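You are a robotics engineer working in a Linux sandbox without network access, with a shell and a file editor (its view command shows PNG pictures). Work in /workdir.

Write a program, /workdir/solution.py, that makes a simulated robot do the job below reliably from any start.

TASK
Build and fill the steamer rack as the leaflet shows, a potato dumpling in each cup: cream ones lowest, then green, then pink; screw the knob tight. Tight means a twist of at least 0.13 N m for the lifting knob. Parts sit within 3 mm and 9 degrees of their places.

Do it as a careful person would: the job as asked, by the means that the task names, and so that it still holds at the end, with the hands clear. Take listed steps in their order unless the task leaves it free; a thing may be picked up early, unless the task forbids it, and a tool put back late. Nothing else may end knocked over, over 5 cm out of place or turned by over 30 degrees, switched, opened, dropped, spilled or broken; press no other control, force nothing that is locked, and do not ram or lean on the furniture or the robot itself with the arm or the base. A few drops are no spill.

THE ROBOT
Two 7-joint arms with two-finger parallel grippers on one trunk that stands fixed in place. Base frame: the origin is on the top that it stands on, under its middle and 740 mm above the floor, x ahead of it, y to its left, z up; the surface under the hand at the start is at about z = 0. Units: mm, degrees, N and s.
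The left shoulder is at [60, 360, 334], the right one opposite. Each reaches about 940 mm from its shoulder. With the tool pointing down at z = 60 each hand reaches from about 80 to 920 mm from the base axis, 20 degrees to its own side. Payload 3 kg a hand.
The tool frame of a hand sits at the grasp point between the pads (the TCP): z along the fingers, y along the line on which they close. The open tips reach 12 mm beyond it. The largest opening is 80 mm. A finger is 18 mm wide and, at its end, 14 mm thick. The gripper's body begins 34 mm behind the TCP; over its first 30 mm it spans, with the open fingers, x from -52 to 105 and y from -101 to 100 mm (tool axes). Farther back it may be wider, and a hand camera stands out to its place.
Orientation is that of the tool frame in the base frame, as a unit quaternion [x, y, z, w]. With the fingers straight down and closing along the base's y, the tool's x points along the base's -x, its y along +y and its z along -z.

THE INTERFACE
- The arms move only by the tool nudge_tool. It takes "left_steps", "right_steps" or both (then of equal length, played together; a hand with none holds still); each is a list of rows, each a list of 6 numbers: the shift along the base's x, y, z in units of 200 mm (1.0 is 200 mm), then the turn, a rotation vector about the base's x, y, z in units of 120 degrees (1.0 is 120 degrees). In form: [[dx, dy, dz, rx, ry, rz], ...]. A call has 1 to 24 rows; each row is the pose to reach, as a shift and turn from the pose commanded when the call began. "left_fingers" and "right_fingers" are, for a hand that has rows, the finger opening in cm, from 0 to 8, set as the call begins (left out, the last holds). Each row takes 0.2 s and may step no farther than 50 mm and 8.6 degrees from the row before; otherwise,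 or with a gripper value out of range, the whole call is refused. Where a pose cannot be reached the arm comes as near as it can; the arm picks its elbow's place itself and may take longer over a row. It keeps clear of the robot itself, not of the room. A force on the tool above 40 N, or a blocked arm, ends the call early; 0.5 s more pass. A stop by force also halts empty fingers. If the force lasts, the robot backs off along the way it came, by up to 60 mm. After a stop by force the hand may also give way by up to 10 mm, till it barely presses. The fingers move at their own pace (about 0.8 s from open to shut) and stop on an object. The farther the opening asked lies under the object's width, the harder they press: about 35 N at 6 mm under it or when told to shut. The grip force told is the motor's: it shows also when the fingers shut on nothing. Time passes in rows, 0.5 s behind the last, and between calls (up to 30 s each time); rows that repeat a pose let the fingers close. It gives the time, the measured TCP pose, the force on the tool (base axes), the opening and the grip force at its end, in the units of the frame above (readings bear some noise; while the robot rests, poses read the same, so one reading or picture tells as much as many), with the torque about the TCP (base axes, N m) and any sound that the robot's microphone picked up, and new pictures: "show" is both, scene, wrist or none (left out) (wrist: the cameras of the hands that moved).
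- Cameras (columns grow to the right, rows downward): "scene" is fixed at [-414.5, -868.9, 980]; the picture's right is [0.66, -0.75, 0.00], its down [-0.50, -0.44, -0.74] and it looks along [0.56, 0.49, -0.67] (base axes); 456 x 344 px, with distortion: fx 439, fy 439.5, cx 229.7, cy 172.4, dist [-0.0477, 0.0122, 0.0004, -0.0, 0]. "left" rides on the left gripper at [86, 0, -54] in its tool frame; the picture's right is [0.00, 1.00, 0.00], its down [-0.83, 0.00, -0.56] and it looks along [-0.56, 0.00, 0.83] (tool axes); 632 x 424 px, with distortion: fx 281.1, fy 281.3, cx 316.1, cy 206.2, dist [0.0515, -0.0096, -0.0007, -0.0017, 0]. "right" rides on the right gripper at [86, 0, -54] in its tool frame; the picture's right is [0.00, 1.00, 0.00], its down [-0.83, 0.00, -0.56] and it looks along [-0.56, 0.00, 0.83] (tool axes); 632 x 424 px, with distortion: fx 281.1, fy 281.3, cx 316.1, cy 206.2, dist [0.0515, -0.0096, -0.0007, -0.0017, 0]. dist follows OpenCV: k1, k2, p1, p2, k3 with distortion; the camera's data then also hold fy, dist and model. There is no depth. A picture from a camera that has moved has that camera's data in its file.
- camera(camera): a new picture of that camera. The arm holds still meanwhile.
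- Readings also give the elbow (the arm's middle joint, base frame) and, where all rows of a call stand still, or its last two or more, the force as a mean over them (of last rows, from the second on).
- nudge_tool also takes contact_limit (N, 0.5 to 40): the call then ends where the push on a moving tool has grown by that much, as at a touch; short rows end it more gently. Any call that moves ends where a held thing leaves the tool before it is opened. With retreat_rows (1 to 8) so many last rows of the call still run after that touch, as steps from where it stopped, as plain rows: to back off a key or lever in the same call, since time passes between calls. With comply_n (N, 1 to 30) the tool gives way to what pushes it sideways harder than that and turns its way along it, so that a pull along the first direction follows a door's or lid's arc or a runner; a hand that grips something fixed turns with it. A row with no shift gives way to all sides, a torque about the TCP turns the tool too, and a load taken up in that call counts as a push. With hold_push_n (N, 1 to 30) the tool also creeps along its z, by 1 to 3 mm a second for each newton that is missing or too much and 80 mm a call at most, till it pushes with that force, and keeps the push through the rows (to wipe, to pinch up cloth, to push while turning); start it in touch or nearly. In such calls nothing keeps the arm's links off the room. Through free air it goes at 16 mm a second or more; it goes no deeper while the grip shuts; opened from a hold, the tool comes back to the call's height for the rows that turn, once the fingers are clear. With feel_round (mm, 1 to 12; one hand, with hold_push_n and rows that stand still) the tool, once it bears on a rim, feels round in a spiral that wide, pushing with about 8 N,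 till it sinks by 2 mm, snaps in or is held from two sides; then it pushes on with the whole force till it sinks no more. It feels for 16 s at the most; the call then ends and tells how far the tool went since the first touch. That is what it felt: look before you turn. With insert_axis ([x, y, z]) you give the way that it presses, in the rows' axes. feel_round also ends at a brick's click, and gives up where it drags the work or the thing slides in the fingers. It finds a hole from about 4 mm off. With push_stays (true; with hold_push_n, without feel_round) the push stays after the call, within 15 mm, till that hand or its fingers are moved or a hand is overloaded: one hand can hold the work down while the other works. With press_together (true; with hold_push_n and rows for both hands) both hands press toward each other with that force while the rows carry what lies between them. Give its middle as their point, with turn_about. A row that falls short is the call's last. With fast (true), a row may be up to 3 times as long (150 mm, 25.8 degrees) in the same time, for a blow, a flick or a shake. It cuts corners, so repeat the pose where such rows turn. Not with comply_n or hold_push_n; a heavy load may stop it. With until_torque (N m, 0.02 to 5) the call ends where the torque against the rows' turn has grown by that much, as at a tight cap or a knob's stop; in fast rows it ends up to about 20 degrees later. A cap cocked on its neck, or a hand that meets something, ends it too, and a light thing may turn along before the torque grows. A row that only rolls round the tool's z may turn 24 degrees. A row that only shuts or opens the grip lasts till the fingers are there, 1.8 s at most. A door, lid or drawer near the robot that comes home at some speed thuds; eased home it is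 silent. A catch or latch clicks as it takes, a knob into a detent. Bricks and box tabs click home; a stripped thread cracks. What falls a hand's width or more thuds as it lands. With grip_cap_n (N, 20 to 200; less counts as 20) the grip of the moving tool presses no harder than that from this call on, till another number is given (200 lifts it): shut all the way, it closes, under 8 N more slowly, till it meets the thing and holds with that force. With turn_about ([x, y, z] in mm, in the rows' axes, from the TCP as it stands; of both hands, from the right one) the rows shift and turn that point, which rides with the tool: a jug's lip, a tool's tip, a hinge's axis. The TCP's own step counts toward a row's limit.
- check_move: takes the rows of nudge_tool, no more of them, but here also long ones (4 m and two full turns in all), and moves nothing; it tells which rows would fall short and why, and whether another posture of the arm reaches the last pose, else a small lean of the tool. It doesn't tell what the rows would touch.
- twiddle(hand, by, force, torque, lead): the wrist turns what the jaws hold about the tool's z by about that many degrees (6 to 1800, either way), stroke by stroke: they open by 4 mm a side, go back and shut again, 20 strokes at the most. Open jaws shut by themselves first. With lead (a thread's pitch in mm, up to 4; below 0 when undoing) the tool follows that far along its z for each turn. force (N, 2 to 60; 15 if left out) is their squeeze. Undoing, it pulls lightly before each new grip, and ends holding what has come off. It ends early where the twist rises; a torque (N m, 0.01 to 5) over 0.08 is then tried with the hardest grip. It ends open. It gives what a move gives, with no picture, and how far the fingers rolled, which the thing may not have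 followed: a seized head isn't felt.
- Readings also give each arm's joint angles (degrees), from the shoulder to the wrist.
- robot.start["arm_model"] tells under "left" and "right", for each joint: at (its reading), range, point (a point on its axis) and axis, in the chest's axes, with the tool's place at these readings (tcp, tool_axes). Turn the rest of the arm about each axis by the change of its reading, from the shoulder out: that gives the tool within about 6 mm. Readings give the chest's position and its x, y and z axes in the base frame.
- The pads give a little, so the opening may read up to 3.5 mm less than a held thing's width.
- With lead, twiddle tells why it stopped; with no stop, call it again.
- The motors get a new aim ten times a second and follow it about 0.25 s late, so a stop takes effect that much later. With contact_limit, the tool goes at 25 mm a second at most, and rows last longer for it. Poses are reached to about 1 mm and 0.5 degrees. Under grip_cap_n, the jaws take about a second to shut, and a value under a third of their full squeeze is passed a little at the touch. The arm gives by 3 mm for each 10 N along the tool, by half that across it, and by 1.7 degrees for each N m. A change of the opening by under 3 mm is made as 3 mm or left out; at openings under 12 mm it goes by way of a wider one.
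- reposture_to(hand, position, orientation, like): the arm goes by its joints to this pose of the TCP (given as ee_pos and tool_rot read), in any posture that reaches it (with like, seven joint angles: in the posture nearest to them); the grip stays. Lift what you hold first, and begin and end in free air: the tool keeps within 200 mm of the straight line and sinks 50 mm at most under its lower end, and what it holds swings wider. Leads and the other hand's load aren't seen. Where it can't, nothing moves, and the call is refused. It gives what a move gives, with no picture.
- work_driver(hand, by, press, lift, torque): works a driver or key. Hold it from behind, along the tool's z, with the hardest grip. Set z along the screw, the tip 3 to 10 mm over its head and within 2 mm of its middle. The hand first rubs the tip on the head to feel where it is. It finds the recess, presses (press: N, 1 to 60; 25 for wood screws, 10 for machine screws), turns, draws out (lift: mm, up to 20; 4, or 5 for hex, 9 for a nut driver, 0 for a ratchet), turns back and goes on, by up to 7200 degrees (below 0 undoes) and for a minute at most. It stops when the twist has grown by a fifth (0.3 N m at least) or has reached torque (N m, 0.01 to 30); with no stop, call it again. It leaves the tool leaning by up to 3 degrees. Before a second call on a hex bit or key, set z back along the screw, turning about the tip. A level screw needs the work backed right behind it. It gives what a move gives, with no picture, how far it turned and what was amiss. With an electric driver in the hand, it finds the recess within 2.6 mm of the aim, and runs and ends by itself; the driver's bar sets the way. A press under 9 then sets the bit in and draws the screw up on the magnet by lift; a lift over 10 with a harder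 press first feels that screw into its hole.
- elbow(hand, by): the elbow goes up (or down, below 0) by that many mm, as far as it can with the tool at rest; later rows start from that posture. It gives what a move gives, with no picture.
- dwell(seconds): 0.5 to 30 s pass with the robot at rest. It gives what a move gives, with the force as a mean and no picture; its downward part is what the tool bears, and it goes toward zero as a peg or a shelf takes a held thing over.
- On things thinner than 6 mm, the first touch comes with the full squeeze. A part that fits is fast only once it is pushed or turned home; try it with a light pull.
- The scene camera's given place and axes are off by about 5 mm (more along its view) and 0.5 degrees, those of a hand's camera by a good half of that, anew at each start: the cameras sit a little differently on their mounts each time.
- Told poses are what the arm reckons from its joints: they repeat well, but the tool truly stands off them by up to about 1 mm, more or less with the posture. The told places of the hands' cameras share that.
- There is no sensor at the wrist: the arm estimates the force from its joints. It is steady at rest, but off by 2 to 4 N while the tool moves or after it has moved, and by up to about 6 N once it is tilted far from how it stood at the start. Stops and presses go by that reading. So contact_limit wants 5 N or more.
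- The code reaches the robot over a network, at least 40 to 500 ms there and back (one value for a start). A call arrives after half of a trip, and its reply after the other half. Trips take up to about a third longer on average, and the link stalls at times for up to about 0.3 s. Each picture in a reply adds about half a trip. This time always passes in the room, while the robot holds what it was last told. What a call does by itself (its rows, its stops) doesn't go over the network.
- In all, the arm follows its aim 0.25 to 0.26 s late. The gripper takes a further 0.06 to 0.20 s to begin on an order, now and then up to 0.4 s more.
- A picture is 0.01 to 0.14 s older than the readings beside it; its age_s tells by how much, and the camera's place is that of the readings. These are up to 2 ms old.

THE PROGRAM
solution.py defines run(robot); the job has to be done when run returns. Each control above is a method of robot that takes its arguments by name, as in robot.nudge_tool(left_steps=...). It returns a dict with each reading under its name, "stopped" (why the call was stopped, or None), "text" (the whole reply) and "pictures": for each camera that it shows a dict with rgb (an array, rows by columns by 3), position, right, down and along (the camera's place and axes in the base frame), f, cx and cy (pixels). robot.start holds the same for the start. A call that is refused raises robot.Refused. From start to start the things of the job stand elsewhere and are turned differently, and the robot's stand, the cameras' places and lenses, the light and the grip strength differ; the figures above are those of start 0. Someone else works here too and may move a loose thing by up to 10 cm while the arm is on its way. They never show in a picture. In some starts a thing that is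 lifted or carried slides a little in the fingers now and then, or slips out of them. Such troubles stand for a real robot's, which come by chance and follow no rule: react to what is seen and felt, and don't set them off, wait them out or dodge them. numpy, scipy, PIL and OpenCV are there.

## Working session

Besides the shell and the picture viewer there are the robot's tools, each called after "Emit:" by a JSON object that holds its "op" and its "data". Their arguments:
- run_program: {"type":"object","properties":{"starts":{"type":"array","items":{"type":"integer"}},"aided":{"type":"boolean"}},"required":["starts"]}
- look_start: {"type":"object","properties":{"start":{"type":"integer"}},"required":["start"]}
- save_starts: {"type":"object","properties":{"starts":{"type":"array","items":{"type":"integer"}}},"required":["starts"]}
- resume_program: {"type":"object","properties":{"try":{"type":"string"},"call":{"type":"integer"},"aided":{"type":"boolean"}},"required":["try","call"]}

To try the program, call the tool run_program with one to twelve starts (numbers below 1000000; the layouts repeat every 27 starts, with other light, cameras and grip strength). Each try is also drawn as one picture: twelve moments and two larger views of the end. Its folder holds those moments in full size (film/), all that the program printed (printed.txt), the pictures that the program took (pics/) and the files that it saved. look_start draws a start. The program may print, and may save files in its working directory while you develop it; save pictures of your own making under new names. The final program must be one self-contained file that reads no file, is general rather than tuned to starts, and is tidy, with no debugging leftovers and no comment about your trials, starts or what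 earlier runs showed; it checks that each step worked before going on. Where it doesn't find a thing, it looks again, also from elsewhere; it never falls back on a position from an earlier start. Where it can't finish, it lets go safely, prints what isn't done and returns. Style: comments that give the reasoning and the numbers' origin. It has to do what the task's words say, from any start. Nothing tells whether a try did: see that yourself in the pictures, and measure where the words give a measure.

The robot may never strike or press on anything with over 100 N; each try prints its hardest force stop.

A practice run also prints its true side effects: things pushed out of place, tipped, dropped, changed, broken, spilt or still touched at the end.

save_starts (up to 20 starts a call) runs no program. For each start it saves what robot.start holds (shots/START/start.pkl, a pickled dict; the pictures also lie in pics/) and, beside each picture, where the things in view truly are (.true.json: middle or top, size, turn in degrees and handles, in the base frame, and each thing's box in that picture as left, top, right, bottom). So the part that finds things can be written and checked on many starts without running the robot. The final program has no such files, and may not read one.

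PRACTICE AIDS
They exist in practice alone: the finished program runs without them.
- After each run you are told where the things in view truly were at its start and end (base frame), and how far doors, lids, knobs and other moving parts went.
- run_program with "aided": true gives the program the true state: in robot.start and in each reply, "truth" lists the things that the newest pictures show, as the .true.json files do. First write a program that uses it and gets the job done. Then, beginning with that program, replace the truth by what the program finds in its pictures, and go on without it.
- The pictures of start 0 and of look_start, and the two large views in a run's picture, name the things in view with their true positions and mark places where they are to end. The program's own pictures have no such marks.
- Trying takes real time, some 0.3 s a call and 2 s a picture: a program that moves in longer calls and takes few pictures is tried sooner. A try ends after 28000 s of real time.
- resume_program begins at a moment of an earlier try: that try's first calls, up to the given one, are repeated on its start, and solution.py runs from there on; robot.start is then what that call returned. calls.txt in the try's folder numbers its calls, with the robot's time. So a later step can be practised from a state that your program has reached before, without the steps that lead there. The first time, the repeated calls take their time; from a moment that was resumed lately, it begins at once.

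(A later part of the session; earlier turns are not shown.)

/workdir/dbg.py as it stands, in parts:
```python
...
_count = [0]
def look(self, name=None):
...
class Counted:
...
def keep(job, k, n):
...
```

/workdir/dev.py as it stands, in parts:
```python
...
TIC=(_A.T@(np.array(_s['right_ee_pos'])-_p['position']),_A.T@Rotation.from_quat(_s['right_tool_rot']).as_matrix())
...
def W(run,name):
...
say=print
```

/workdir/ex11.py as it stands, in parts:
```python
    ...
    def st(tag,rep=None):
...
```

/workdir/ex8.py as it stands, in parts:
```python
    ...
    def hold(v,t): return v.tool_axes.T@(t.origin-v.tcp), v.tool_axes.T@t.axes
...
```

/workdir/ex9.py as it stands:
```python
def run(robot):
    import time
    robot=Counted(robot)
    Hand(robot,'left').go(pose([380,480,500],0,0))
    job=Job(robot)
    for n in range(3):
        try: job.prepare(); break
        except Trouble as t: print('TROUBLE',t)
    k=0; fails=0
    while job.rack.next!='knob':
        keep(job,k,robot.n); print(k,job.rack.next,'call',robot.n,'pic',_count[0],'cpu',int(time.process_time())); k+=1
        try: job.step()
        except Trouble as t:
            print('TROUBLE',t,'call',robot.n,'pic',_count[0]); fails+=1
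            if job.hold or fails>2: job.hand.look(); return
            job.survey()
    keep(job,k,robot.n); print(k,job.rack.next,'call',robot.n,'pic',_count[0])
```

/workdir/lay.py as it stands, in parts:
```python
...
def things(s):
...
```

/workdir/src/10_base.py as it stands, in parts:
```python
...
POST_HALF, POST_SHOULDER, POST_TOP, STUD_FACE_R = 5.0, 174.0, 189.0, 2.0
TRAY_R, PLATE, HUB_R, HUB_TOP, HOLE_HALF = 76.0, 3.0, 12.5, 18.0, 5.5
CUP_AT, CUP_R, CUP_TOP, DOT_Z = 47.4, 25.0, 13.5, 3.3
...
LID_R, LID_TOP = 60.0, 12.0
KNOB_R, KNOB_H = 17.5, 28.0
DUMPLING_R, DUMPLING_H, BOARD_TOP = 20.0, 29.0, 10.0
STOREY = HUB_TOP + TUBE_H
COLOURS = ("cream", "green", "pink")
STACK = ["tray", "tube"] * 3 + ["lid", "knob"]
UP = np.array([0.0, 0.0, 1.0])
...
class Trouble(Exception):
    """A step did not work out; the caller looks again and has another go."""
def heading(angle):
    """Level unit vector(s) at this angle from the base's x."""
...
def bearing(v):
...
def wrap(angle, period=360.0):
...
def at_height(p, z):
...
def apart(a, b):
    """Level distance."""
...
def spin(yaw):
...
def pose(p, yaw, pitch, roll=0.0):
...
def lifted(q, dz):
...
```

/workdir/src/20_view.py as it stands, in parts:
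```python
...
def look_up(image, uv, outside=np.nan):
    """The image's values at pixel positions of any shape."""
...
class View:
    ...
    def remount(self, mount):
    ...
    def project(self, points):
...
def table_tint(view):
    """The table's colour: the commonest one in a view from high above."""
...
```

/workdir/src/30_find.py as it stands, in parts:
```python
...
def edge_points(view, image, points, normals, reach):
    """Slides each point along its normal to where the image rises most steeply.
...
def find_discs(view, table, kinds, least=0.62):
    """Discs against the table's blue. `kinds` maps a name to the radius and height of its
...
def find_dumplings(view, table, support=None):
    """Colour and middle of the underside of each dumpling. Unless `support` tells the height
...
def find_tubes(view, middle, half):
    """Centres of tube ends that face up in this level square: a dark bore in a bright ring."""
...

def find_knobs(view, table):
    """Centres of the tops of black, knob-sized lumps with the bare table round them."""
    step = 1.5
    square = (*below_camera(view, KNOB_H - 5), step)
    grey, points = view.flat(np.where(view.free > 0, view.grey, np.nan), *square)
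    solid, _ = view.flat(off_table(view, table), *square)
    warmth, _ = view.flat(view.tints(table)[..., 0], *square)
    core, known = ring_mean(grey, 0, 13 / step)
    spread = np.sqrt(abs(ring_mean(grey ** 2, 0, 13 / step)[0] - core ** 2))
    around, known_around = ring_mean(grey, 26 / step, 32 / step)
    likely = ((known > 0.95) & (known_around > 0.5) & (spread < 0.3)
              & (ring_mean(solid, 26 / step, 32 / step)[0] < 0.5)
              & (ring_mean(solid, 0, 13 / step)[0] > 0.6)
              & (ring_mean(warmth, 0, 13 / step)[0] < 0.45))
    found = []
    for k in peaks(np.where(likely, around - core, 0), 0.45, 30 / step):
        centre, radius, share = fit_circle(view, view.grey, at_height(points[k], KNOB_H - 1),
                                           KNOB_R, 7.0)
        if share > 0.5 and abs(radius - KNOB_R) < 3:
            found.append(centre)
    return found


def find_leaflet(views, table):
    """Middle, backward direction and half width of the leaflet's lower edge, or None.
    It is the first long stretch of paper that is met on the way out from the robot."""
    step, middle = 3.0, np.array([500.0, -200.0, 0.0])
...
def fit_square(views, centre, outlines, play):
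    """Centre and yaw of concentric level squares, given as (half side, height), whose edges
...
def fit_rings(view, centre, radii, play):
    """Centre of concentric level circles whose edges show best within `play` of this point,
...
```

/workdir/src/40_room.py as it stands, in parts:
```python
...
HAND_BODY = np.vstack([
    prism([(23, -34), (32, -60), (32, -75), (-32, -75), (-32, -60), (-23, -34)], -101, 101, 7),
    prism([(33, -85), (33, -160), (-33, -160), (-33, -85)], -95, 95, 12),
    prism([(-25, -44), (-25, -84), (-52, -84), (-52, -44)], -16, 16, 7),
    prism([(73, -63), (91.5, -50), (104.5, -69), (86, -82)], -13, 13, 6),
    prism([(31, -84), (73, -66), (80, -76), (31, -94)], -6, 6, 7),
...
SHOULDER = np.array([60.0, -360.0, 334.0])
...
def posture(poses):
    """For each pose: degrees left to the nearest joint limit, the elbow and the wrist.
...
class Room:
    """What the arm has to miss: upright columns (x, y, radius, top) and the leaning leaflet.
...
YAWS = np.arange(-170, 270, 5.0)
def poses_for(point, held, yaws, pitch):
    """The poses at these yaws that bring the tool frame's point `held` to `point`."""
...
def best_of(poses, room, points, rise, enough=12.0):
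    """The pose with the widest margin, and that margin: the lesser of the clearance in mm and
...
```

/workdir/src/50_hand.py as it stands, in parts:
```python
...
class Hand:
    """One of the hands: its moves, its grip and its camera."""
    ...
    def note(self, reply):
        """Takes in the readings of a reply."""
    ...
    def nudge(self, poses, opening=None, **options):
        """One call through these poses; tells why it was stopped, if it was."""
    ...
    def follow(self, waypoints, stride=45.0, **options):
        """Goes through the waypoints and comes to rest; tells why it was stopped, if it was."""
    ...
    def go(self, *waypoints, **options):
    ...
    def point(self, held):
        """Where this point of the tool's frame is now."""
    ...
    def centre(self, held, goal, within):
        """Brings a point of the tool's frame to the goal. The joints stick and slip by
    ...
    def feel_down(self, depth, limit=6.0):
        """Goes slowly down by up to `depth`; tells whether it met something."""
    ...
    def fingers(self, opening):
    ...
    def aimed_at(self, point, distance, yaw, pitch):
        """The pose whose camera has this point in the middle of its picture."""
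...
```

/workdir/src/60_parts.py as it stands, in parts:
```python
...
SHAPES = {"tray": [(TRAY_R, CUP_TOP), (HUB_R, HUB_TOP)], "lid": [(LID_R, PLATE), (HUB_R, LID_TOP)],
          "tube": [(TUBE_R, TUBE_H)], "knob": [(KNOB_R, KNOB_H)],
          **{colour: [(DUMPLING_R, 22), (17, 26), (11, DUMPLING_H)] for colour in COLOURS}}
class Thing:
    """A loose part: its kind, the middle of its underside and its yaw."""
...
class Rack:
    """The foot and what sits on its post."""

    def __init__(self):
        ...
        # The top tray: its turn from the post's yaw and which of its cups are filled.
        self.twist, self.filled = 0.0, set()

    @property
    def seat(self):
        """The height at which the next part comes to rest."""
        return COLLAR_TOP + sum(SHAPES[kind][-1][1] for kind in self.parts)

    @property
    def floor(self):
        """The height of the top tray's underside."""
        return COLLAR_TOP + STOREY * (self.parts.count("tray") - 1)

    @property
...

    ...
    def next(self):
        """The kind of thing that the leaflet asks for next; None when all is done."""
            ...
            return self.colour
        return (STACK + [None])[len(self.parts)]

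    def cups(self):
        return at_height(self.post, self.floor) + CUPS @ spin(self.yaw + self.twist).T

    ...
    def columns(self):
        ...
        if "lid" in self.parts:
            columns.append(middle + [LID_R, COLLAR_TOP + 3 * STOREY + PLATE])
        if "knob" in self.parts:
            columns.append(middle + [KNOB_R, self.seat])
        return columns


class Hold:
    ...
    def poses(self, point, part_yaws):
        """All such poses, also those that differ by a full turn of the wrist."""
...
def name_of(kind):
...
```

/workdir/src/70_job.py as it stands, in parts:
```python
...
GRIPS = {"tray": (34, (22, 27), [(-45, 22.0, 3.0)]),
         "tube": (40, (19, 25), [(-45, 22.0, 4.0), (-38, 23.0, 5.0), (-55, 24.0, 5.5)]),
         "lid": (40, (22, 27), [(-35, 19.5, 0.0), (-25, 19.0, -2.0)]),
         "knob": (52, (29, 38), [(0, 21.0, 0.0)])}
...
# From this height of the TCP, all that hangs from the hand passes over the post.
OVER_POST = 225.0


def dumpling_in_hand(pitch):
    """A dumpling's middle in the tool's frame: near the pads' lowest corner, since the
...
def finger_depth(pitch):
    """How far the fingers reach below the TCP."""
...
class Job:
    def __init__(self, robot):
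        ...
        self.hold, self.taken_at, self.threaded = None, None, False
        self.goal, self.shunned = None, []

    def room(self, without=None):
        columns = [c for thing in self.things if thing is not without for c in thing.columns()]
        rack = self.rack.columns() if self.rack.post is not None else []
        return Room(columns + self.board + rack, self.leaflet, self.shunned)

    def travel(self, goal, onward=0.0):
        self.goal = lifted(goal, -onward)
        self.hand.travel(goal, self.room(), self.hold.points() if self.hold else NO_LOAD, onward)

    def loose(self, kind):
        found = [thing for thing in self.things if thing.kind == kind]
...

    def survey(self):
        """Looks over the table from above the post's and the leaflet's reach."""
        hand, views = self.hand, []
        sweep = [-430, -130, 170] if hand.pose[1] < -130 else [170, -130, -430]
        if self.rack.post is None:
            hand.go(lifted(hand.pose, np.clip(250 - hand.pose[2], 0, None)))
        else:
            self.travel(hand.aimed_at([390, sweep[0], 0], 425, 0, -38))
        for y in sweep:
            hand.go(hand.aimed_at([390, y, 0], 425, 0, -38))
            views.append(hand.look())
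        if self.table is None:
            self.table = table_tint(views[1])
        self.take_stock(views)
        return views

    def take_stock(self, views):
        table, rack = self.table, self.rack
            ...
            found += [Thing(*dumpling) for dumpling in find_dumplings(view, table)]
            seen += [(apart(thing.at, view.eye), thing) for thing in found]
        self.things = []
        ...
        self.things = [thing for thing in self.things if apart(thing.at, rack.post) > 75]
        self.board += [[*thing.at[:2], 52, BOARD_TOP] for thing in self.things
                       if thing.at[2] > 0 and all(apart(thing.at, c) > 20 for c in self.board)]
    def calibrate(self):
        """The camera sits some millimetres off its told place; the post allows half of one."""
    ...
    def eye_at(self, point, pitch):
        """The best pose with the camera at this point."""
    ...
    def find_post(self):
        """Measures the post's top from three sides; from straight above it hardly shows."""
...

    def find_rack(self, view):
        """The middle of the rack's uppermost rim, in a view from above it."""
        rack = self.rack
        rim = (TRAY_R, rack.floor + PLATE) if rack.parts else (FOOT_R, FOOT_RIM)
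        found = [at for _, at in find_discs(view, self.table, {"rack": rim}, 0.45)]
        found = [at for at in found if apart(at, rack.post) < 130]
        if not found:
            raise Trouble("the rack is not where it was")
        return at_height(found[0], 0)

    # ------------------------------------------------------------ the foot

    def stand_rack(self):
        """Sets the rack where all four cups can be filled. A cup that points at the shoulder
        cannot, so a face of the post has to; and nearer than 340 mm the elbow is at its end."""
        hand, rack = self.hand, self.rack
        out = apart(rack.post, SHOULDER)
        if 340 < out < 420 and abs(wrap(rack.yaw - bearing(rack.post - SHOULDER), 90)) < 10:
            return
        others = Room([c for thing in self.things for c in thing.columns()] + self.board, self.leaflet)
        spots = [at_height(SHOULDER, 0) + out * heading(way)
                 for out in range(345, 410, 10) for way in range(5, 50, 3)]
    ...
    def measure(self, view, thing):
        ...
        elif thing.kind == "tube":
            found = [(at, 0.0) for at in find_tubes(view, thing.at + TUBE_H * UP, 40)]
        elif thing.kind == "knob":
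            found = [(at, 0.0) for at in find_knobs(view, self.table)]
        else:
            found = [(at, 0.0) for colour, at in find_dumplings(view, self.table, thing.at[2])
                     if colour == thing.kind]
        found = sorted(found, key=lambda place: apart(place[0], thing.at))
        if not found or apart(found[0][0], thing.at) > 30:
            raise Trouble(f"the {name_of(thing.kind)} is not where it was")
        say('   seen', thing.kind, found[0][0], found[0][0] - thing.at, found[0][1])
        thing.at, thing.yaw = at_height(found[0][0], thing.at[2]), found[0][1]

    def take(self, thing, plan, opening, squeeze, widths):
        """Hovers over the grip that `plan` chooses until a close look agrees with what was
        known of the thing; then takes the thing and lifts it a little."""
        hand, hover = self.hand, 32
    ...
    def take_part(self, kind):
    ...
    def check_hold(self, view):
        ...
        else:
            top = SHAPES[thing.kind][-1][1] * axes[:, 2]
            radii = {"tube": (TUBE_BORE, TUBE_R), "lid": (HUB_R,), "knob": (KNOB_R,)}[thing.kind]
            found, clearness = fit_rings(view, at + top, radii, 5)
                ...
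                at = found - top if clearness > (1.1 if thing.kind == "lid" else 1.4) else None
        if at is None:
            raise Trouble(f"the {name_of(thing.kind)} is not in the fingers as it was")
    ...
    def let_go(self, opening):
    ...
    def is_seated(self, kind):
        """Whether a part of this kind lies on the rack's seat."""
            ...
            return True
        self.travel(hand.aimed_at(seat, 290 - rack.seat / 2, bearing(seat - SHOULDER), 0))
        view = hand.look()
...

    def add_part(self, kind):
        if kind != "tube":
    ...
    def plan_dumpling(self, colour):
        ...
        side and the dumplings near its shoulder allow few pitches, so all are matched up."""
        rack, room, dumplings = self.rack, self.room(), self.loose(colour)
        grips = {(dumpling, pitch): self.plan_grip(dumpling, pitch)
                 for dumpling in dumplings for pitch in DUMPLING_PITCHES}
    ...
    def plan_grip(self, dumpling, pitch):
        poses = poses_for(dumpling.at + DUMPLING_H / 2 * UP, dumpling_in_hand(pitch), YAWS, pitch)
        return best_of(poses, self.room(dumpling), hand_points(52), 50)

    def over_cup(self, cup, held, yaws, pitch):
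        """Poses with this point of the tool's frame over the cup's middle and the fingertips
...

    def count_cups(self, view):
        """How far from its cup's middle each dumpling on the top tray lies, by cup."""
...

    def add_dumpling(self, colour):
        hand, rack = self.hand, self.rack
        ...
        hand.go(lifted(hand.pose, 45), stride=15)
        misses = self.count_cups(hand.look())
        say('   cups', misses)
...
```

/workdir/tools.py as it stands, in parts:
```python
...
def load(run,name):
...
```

```bash
cd /workdir && python - <<'EOF'
p='src/10_base.py'; s=open(p).read()
s=s.replace("KNOB_R, KNOB_H = 17.5, 28.0","KNOB_R, KNOB_H, NECK_R, THREAD_PITCH = 17.5, 28.0, 10.0, 1.0"); open(p,'w').write(s)

p='src/30_find.py'; s=open(p).read()
b=s.index('def find_leaflet(')
s=s[:b]+'''def fit_neck(view, guess):
    """Middle of the knob's underside, from the arc of its round, black neck that faces
    a slanting camera; or None."""
    normals = heading(bearing(view.eye - guess) + np.linspace(-32, 32, 17))
    found, _ = edge_points(view, view.grey, guess + NECK_R * normals, normals, 6.0)
    if len(found) < 11:
        return None
    fit = least_squares(lambda x: np.hypot(*(found[:, :2] - x).T) - NECK_R, guess[:2],
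                        loss="cauchy", f_scale=0.2)
    middle = at_height(fit.x, guess[2])
    inside, outside = (np.median(look_up(view.grey, view.project(middle + r * normals)))
                       for r in (NECK_R - 2, NECK_R + 3))
    return middle if np.median(abs(fit.fun)) < 0.3 and outside - inside > 0.25 else None


'''+s[b:]
b=s.index('def find_knobs(')
s=s[:b]+'''def tube_shows(view, top, way):
    """Whether the post passes through a tube's end at this point. Seen from the side `way`,
    square to a face of the post, the bore shows as a dark gap right and left of it."""
    contrasts = []
    for side in heading(way + np.array([90, -90])):
        grey = look_up(view.grey, view.project(top + np.arange(4.5, 11.1, 0.25)[:, None] * side))
        contrasts.append(grey[-11:].max() - grey[:12].min())
    return min(contrasts) > 0.45


'''+s[b:]
open(p,'w').write(s)

p='src/60_parts.py'; s=open(p).read()
s=s.replace('''        self.twist, self.filled = 0.0, set()
''','''        self.twist, self.filled = 0.0, set()
        self.tight = False
''',1)
s=s.replace('''        return (STACK + [None])[len(self.parts)]''','''        return None if self.tight else (STACK + ["twist"])[len(self.parts)]''')
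s=s.replace('''    def cups(self):''','''    @property
    def rim(self):
        """Radius and height of the uppermost disc."""
        if "lid" in self.parts:
            return LID_R, COLLAR_TOP + 3 * STOREY + PLATE
        return (TRAY_R, self.floor + PLATE) if self.parts else (FOOT_R, FOOT_RIM)

    def cups(self):''')
s=s.replace("columns.append(middle + [LID_R, COLLAR_TOP + 3 * STOREY + PLATE])","columns.append(middle + [*self.rim])")
s=s.replace("columns.append(middle + [KNOB_R, self.seat])","columns.append(middle + [KNOB_R, POST_TOP + KNOB_H])")
open(p,'w').write(s)

p='src/70_job.py'; s=open(p).read()
def cut(a,b,new):
    global s
    i=s.index(a); j=s.index(b,i) if b else len(s)
    s=s[:i]+new+s[j:]
s=s.replace('''OVER_POST = 225.0
''','''OVER_POST = 225.0
# Sweeps over the table, as x, yaw and pitch; the later ones look behind what hid a thing.
SWEEPS = ((390, 0, -38), (470, 30, -40), (300, -25, -45))
''')
cut("        self.goal, self.shunned = None, []","    def travel(",'''        self.goal, self.shunned = None, []
        self.troubles, self.rack_in_doubt = 0, False

    def room(self, without=None):
        columns = [c for thing in self.things if thing is not without for c in thing.columns()]
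        if self.rack.post is not None:
            columns += self.rack.columns()
            # Someone may have moved the rack by 100 mm.
            columns += [[*self.rack.post[:2], 100 + TRAY_R, POST_TOP]] * self.rack_in_doubt
        return Room(columns + self.board, self.leaflet, self.shunned)

''')
cut("    def survey(self)","    def take_stock",'''    def survey(self):
        """Looks over the table from above the post's and the leaflet's reach."""
        hand, views = self.hand, []
        x, yaw, pitch = SWEEPS[max(self.troubles - 1, 0) % len(SWEEPS)]
        if hand.pose[2] < 250 and self.rack.post is None:
            hand.go(lifted(hand.pose, 250 - hand.pose[2]))
        for y in [-430, -130, 170] if hand.pose[1] < -130 else [170, -130, -430]:
            self.travel(hand.aimed_at([x, y, 0], 425, yaw, pitch))
            views.append(hand.look())
        if self.table is None:
            self.table = table_tint(views[1])
        self.take_stock(views)
        return views

''')
cut("            seen += [(apart(thing.at, view.eye)","        self.board +=",'''            seen += [(view.eye, thing) for thing in found]
        # Of several sightings of one thing, the steepest is the truest.
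        seen.sort(key=lambda sighting: apart(sighting[0], sighting[1].at))
        if not rack.parts:
            rack.post = next((thing.at for _, thing in seen if thing.kind == "foot"), rack.post)
        if rack.post is None:
            raise Trouble("the foot is not in sight")
        # What seems to lie behind the leaflet or the rack is printed or sits on them.
        paper, steel = Room([], self.leaflet), Room(rack.columns()[2:], None)
        self.things = []
        for eye, thing in seen:
            sight = np.linspace(thing.at + 15 * UP, eye, 40)
            if (thing.kind != "foot" and paper.gap(thing.at[None], 1)[0] > 0
                    and steel.gap(sight, 1).min() > -3 and apart(thing.at, rack.post) > FOOT_R
                    and all(apart(thing.at, other.at) > 20 for other in self.things)):
                self.things.append(thing)
''')
cut("    def find_rack(self","    # ------------------------------------------------------------ the foot",'''    def find_rack(self, view):
        """The middle of the rack's uppermost rim, in a view from above it."""
        found = [at for _, at in find_discs(view, self.table, {"rack": self.rack.rim}, 0.45)
                 if apart(at, self.rack.post) < 130]
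        if not found:
            raise Trouble("the rack is not where it was")
        return at_height(found[0], 0)

    def look_down_on_rack(self):
        """A view from straight above the rack, which is followed if it has been moved."""
        rack = self.rack
        for _ in range(3):
            self.travel(self.eye_at(at_height(rack.post, 400), -32))
            view = self.hand.look()
            middle = self.find_rack(view)
            if apart(middle, rack.post) < 6:
                return view
            rack.post = middle
        raise Trouble("the rack does not keep still")

''')
s=s.replace('''            found = [(at, 0.0) for at in find_tubes(view, thing.at + TUBE_H * UP, 40)]
''','''            top, clearness = fit_rings(view, thing.at + TUBE_H * UP, (TUBE_BORE, TUBE_R), 6)
            say('   rings', top - thing.at, clearness)
            found = [(top, 0.0)] if clearness > 1.5 else []
''')
s=s.replace('''            found = [(at, 0.0) for at in find_knobs(view, self.table)]
''','''            neck = fit_neck(view, thing.at)
            found = [] if neck is None else [(neck, 0.0)]
''')
cut("        else:\n            top = SHAPES[thing.kind]","        if at is None:",'''        elif thing.kind == "knob":
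            at = fit_neck(view, at)
        elif thing.kind == "lid":
            top = LID_TOP * axes[:, 2]
            hole, yaw, clearness = fit_square([view], at + top, [(HOLE_HALF, (at + top)[2])], 2.4)
            say('   square', clearness)
            at = hole - top if clearness > 1.4 else None
            axes = spin(wrap(yaw - bearing(axes[:, 0]), 90)) @ axes
        else:
            top = TUBE_H * axes[:, 2]
            end, clearness = fit_rings(view, at + top, (TUBE_BORE, TUBE_R), 5)
            say('   rings', clearness)
            at = end - top if clearness > 1.5 else None
''')
cut("        self.travel(hand.aimed_at(seat, 290","    def add_part",'''        way = rack.yaw + 90 * np.round((bearing(seat - SHOULDER) - rack.yaw) / 90)
        self.travel(hand.aimed_at(seat, 290 - rack.seat / 2, way, 0))
        view = hand.look()
        if kind == "tube":
            return tube_shows(view, seat + TUBE_H * UP, way)
        if kind == "knob":
            return self.knob_gap(view) is not None
        rim, clearness = fit_rings(view, seat + PLATE * UP, (LID_R,), 3)
        say('   lid', rim - seat, clearness)
        return clearness > 1.4 and np.linalg.norm(rim - seat - PLATE * UP) < 4

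''')
s=s.replace('''        poses = poses_for(dumpling.at + DUMPLING_H / 2 * UP, dumpling_in_hand(pitch), YAWS, pitch)
''','''        poses = poses_for(dumpling.at + DUMPLING_H / 2 * UP, dumpling_in_hand(pitch), YAWS, pitch)
        if dumpling.at[2] > BOARD_TOP:
            poses[:, 2] = self.rack.floor + CUP_TOP + finger_depth(pitch) + 3
''')
s=s.replace('''        rack, room, dumplings = self.rack, self.room(), self.loose(colour)
''','''        rack, dumplings = self.rack, self.loose(colour)
        # One that lies astray on the tray is in the way, and so goes first.
        dumplings = [d for d in dumplings if d.at[2] > BOARD_TOP][:1] or dumplings
        room = self.room(dumplings[0] if len(dumplings) == 1 else None)
''')
cut("    def count_cups(self","    def add_dumpling",'''    def in_cups(self, view):
        """The cups in which a dumpling of the right colour sits, and the dumplings astray."""
        rack, filled, astray = self.rack, set(), []
        for colour, at in find_dumplings(view, self.table, rack.floor + DOT_Z):
            misses = [apart(at, cup) for cup in rack.cups()]
            say('   cup', colour, min(misses)) if min(misses) < 40 else None
            if colour == rack.colour and min(misses) < 4.5:
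                filled.add(int(np.argmin(misses)))
            elif colour == rack.colour and apart(at, rack.post) < TRAY_R:
                astray.append(Thing(colour, at))
        return filled, astray

    def count_cups(self, view):
        self.rack.filled, astray = self.in_cups(view)
        self.things = [thing for thing in self.things if thing.at[2] <= BOARD_TOP] + astray

''')
cut("        misses = self.count_cups(hand.look())",None,'''        if cup not in self.in_cups(hand.look())[0]:
            raise Trouble("the dumpling is not in its cup")
        rack.filled.add(cup)
        if len(rack.filled) == 4:
            self.count_cups(self.look_down_on_rack())
            if len(rack.filled) < 4:
                raise Trouble("a cup is empty again")

    # ------------------------------------------------------------ the knob

    def knob_gap(self, view):
        """How high the knob stands over the lid, seen from the side; None if it is not there."""
        seat = at_height(self.rack.post, POST_SHOULDER)
        neck = fit_neck(view, seat + 4 * UP)
        if neck is None:
            return None
        # Its neck is on the post's axis, so the line of sight to its near edge tells its height.
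        outwards = heading(bearing(view.eye - seat))
        edge = neck + NECK_R * outwards
        slope = (view.eye - edge)[2] / ((view.eye - edge) @ outwards)
        say('   gap', 4 - slope * ((neck - seat) @ outwards), neck - seat)
        return 4 - slope * ((neck - seat) @ outwards)

    def add_knob(self):
        """Sets the knob on the stud, which enters it by 7 mm before the thread begins."""
        hand, rack = self.hand, self.rack
        self.take_part("knob")
        above = at_height(rack.post, POST_TOP + 8)
        self.travel(best_of(self.hold.poses(above, np.arange(0, 360, 10.0)), self.room(),
                            HAND_BODY, 20)[0], 16)
        hand.centre(self.hold.at, above - 5 * UP, 0.4)
        if not hand.feel_down(14):
            raise Trouble("the knob did not meet the stud")
        say('   knob', hand.point(self.hold.at) - rack.post)
        if hand.point(self.hold.at)[2] > POST_TOP - 5:
            hand.nudge([hand.pose] * 3, hold_push_n=6, feel_round=4)
            say('   felt', hand.point(self.hold.at) - rack.post)
        if hand.point(self.hold.at)[2] > POST_TOP - 5:
            raise Trouble("the knob does not go over the stud")
        self.let_go(GRIPS["knob"][0])
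        rack.parts.append("knob")

    def tighten(self):
        """Screws the knob down, with the hand's axis on the post's so as not to drag the rack."""
        hand, rack = self.hand, self.rack
        yaw = bearing(rack.post - SHOULDER) + 30
        for _ in range(6):
            if apart(hand.pose, rack.post) > 8 or hand.pose[2] > POST_TOP + KNOB_H:
                hand.fingers(GRIPS["knob"][0])
                self.travel(pose(at_height(rack.post, POST_TOP + KNOB_H + 25), yaw, 0), 40)
                hand.go(pose(at_height(rack.post, POST_SHOULDER + 25), yaw, 0), stride=8,
                        contact_limit=8)
            gap = self.knob_gap(hand.look())
            if gap is None:
                raise Trouble("the knob is not on the stud")
            grip = at_height(rack.post, POST_SHOULDER + gap + 21)
            hand.go(pose(grip, yaw, 0))
            hand.centre(np.zeros(3), grip, 0.4)
            reply = hand.note(self.robot.twiddle(hand=hand.side, by=1080, force=20, torque=0.2,
                                                 lead=THREAD_PITCH))
            say('   twiddled', hand.pose - np.r_[rack.post, 0, 0, 0], reply["stopped"], reply["text"].split("chest axes")[1][60:400], {k: 0 for k in reply if not k.startswith(("left", "right"))})
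            if reply["stopped"] or reply.get("fingers rolled", 1080) < 1070:
                self.knob_gap(hand.look())
                rack.tight = True
                return
        raise Trouble("the knob does not come tight")

    # ------------------------------------------------------------ the whole

    def prepare(self):
        # The left hand starts over the work; it is not needed and waits beside the table.
        Hand(self.robot, "left").go(pose([380, 480, 500], 0, 0)) if self.table is None else None
        views = self.survey()
        self.calibrate()
        for view in views:
            view.remount(self.hand.mount)
        self.take_stock(views)
        self.find_post()

    def step(self):
        kind = self.rack.next
        if kind in COLOURS:
            self.add_dumpling(kind)
        elif kind == "knob":
            self.add_knob()
        elif kind == "twist":
            self.tighten()
        else:
            if kind == "tray":
                self.stand_rack()
            self.add_part(kind)

    def free_hand(self):
        """Puts what the hand still holds back where it came from; a part that is round
        the post would jam if pulled, and is left to slide down."""
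        hand = self.hand
        if self.hold and not self.threaded and hand.grip > 1 and hand.opening > 5:
            self.travel(lifted(self.taken_at, 20), 20)
            hand.feel_down(19.5)
            self.things.append(self.hold.thing)
        if self.hold or hand.grip > 1:
            self.let_go(max(hand.opening + 12, 34))

    def recover(self):
        """Frees the hand and looks at everything anew."""
        rack = self.rack
        self.shunned += [] if self.goal is None else [self.goal]
        self.rack_in_doubt = True
        self.free_hand()
        view = self.look_down_on_rack()
        self.rack_in_doubt = False
        self.survey()
        if "knob" not in rack.parts:
            self.find_post()
        if rack.parts and "lid" not in rack.parts:
            self.count_cups(view)
        # A part that left the fingers over the post may have found its seat all the same.
        if rack.next in STACK and self.is_seated(rack.next):
            rack.parts.append(rack.next)

    def work(self):
        """Does step after step; gives up after six troubles in a row."""
        ready = False
        while self.rack.next and self.troubles < 6:
            try:
                if not ready:
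                    self.prepare()
                    ready = True
                elif self.troubles:
                    self.recover()
                self.goal = None
                mark(self)
                if self.rack.next:
                    self.step()
                self.troubles = 0
            except (Trouble, self.robot.Refused) as trouble:
                print("Looking again:", trouble)
                mark(self)
                self.troubles += 1

    def withdraw(self):
        try:
            self.free_hand()
            self.travel(self.eye_at(at_height(self.rack.post, 420), -20))
        except (Trouble, self.robot.Refused):
            self.hand.follow([lifted(self.hand.pose, 100)], opening=80)


def run(robot):
    job = Job(robot)
    job.work()
    job.withdraw()
    if job.rack.next:
        print("Not done: everything from the", name_of(job.rack.next), "on.")
''')
open(p,'w').write(s)
s=open('dbg.py').read()
s+='''import time
_k=[0]
def mark(job):
    keep(job,_k[0],0); print('#',_k[0],job.rack.next,'call',job.robot.n,'pic',_count[0],'cpu',int(time.process_time())); _k[0]+=1
_run=run
def run(robot): _run(Counted(robot))
'''
open('dbg.py','w').write(s)
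EOF
cat > t7.py <<'EOF'
from dev import *
for s in range(27):
    d=pickle.load(open('shots/%d/start.pkl'%s,'rb')); print(d['left_ee_pos'],d['right_ee_pos'],end=' | ' if s%2==0 else '\n') if s<8 else 0
H=Hand.__new__(Hand); H.tool_in_camera=TIC
for x,yaw,p in SWEEPS: 
    P=np.array([H.aimed_at([x,y,0],425,yaw,p) for y in (-430,-130,170)]); print(P[0],posture(P)[0])
R='023_start29'
for n,g in (('004',[508.4,-350.5,0]),('005',[508.2,-351,34.5])): print(fit_neck(W(R,n),np.array(g,float))-g)
job=Job.__new__(Job); job.rack=Rack(); job.rack.post=np.array([347,-233.5,0])
for n in ('008','009','010','011'): job.knob_gap(W(R,n))
for n,z,k in (('029',70,1),('065',116,7),('104',162,14)):
    v=W('022_start29',n); st=pickle.load(open('runs/022_start29/state%02d.pkl'%(k+1),'rb'))['rack']
    print([tube_shows(v,at_height(st['post'],z+d),st['yaw']) for d in (-28,-12,0,12)],st['yaw'],bearing(v.tool_axes[:,0])+180)
EOF
python t7.py
```

```text
[551.9, -18.4, 269.4] [401.8, -553.5, 301.4] | [554.7, -85.8, 337.1] [371.7, -408.1, 339.6]
[588.7, -108.5, 275.0] [421.6, -467.3, 358.9] | [535.4, -27.9, 354.9] [291.1, -441.4, 344.5]
[556.5, -66.0, 313.1] [464.9, -494.0, 348.5] | [549.4, -10.1, 269.1] [344.5, -530.9, 314.3]
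[587.1, -106.1, 274.5] [68.8, -779.8, 351.1] | [551.8, -94.3, 249.4] [382.3, -575.2, 281.0]
[ 452.5  -430.9   328.28    0.    -38.      0.  ] [11. 11. 11.]
[ 534.47 -393.82  325.9    30.    -40.      0.  ] [ 11.  11. -90.]
[ 392.1  -473.94  318.22  -25.    -45.      0.  ] [11. 11. 11.]
[2.36 1.69 0.  ]
[2.57 1.11 0.  ]
   gap 7.097504322737825 [2.22 2.28 4.  ]
   gap 4.556891317575212 [0.82 0.05 4.  ]
   gap 2.2088272368623207 [-0.19 -2.33  4.  ]
[np.False_, np.False_, np.True_, np.False_] 23.004327836564812 22.86507653663591
[np.False_, np.False_, np.True_, np.False_] 23.501128750660044 23.193596051939323
[np.False_, np.False_, np.True_, np.False_] 23.02678371860634 23.360189079052958
```

```bash
cd /workdir && wc -l src/*.py && cat src/10_base.py src/20_view.py
```

```text
   95 src/10_base.py
  102 src/20_view.py
  470 src/30_find.py
  149 src/40_room.py
  145 src/50_hand.py
  110 src/60_parts.py
  648 src/70_job.py
 1719 total
"""Builds and fills the dumpling steamer as its leaflet shows.

The leaflet's order: foot; three times a tray, then a spacer tube and four dumplings
(cream, green, pink); lid; knob. The right arm does the work and finds everything
with its hand camera, which it first calibrates on the perforations of a tray.
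The post is taller than the fingers are long, so the hand leans away from it and
can lower each part right down to its seat.

Units are mm, degrees and N. A pose is [x, y, z, yaw, pitch, roll] of the TCP. With
all angles 0 the fingers point down and the camera is on the side of -x; with a
negative pitch the hand leans away from the camera's side, which puts the camera on top.
"""
from itertools import combinations, islice, permutations, product

import cv2
import numpy as np
from scipy.optimize import least_squares
from scipy.spatial import cKDTree
from scipy.spatial.transform import Rotation

# The parts, as measured in calibrated close-up pictures.
FOOT_R, FOOT_RIM, COLLAR_TOP = 68.0, 11.0, 24.0
POST_HALF, POST_SHOULDER, POST_TOP, STUD_FACE_R = 5.0, 174.0, 189.0, 2.0
TRAY_R, PLATE, HUB_R, HUB_TOP, HOLE_HALF = 76.0, 3.0, 12.5, 18.0, 5.5
CUP_AT, CUP_R, CUP_TOP, DOT_Z = 47.4, 25.0, 13.5, 3.3
TUBE_R, TUBE_BORE, TUBE_H = 11.25, 7.5, 28.0
LID_R, LID_TOP = 60.0, 12.0
KNOB_R, KNOB_H, NECK_R, THREAD_PITCH = 17.5, 28.0, 10.0, 1.0
DUMPLING_R, DUMPLING_H, BOARD_TOP = 20.0, 29.0, 10.0
STOREY = HUB_TOP + TUBE_H
COLOURS = ("cream", "green", "pink")
STACK = ["tray", "tube"] * 3 + ["lid", "knob"]

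UP = np.array([0.0, 0.0, 1.0])
FINGERS_DOWN = np.diag([-1.0, 1.0, -1.0])


class Trouble(Exception):
    """A step did not work out; the caller looks again and has another go."""


def heading(angle):
    """Level unit vector(s) at this angle from the base's x."""
    a = np.radians(angle)
    return np.stack([np.cos(a), np.sin(a), np.zeros_like(a)], -1)


def bearing(v):
    return np.degrees(np.arctan2(v[..., 1], v[..., 0]))


def wrap(angle, period=360.0):
    return (angle + period / 2) % period - period / 2


def at_height(p, z):
    return np.array([p[0], p[1], z], float)


def apart(a, b):
    """Level distance."""
    return np.hypot(a[0] - b[0], a[1] - b[1])


def spin(yaw):
    return Rotation.from_euler("z", yaw, degrees=True).as_matrix()


def turned(vector):
    return Rotation.from_rotvec(vector, degrees=True).as_matrix()


def pose(p, yaw, pitch, roll=0.0):
    return np.array([p[0], p[1], p[2], yaw, pitch, roll], float)


def lifted(q, dz):
    return q + [0, 0, dz, 0, 0, 0]


def axes_of(q):
    """The tool's axes (columns) at the pose(s) q."""
    angles = np.asarray(q)[..., 3:6] * [1, -1, 1]
    return Rotation.from_euler("ZYX", angles, degrees=True).as_matrix() @ FINGERS_DOWN


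def pose_from(p, axes, yaw_near):
    yaw, pitch, roll = Rotation.from_matrix(axes @ FINGERS_DOWN).as_euler("ZYX", degrees=True)
    return pose(p, yaw_near + wrap(yaw - yaw_near), -pitch, roll)


def ring(radius, z, count):
    return radius * heading(np.arange(count) * 360.0 / count) + z * UP


# ---------------------------------------------------------------- pictures

def camera_axes(picture):
    told = np.column_stack([picture["right"], picture["down"], picture["along"]])
    return Rotation.from_matrix(told).as_matrix()


def blur(image, sigma):
    return cv2.GaussianBlur(image, None, sigma)


def disc_kernel(diameter):
    size = int(diameter) // 2 * 2 + 1
    return cv2.getStructuringElement(cv2.MORPH_ELLIPSE, (size, size))


def look_up(image, uv, outside=np.nan):
    """The image's values at pixel positions of any shape."""
    flat = uv.reshape(-1, uv.shape[-2] if uv.ndim > 1 else 1, 2).astype(np.float32)
    values = cv2.remap(image, flat[..., 0], flat[..., 1], cv2.INTER_LINEAR,
                       borderValue=(outside,) * 3)
    return values.reshape(uv.shape[:-1] + image.shape[2:])


class View:
    """A hand camera's picture, with the camera's place corrected by `mount`
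    (a shift and a turn in the camera's own axes)."""

    def __init__(self, picture, mount, tool_in_camera, opening):
        self.K = np.array([[picture["f"], 0, picture["cx"]],
                           [0, picture["fy"], picture["cy"]], [0, 0, 1]])
        self.dist = np.array(picture["dist"], float)
        self.told = np.array(picture["position"], float), camera_axes(picture)
        self.tcp = self.told[0] + self.told[1] @ tool_in_camera[0]
        self.tool_axes = self.told[1] @ tool_in_camera[1]
        self.remount(mount)
        # In logarithms, shade and colour cast are mere offsets.
        self.log = np.log(picture["rgb"].astype(np.float32) + 6)
        self.grey = self.log.mean(2)
        # Blur leaves an edge in its place only in the plain values.
        self.light = picture["rgb"].astype(np.float32).mean(2)
        self.free = self._past_fingers(opening)

    def remount(self, mount):
        self.eye = self.told[0] + self.told[1] @ mount[:3]
        self.axes = self.told[1] @ turned(mount[3:])

    def project(self, points):
        c = (np.asarray(points, float) - self.eye) @ self.axes
        depth = np.maximum(c[..., 2], 1.0)
        x, y = np.clip(c[..., 0] / depth, -2, 2), np.clip(c[..., 1] / depth, -2, 2)
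        k1, k2, p1, p2, k3 = self.dist
        r2 = x * x + y * y
        gain = 1 + r2 * (k1 + r2 * (k2 + r2 * k3))
        xd = x * gain + 2 * p1 * x * y + p2 * (r2 + 2 * x * x)
        yd = y * gain + p1 * (r2 + 2 * y * y) + 2 * p2 * x * y
        return np.stack([xd, yd], -1) * np.diag(self.K)[:2] + self.K[:2, 2]

    def rays(self, uv):
        """Unit directions of sight through these pixels."""
        n = cv2.undistortPoints(np.asarray(uv, float).reshape(-1, 1, 2), self.K, self.dist)[:, 0]
        d = np.column_stack([n, np.ones(len(n))]) @ self.axes.T
        return d / np.linalg.norm(d, axis=1, keepdims=True)

    def on_level(self, uv, z):
        d = self.rays(uv)
        return self.eye + d * (z - self.eye[2]) / np.minimum(d[:, 2:], -1e-3)

    def sees(self, points):
        """Which of the points lie in the picture and not behind a finger."""
        return look_up(self.free, self.project(points), 0) > 0.99

    def flat(self, image, centre, half, step, axes=np.eye(3)):
        """The image redrawn on a square of a plane, and the plane's point for each pixel."""
        a = np.arange(-half, half + step / 2, step)
        points = centre + a[:, None, None] * axes[:, 0] + a[None, :, None] * axes[:, 1]
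        return look_up(image, self.project(points)), points

    def _past_fingers(self, opening):
        free = np.ones(self.grey.shape, np.float32)
        for low, high in finger_boxes(opening):
            corners = box_corners(low - 2, high + 2) @ self.tool_axes.T + self.tcp
            cv2.fillConvexPoly(free, cv2.convexHull(self.project(corners).astype(np.int32)), 0)
        return free

    def tints(self, table):
        """Per pixel: warmth (red over blue) and greenness, both counted from the table's."""
        return tints_of(blur(self.log, 1.0)) - table


def tints_of(log):
    r, g, b = log[..., 0], log[..., 1], log[..., 2]
    return np.stack([r - b, g - (r + b) / 2], -1)


def table_tint(view):
    """The table's colour: the commonest one in a view from high above."""
    tints = tints_of(blur(view.log, 2.0))[view.free > 0][::7]
    bluer = tints[tints[:, 0] <= np.percentile(tints[:, 0], 55)]
    return np.median(bluer, axis=0)
```

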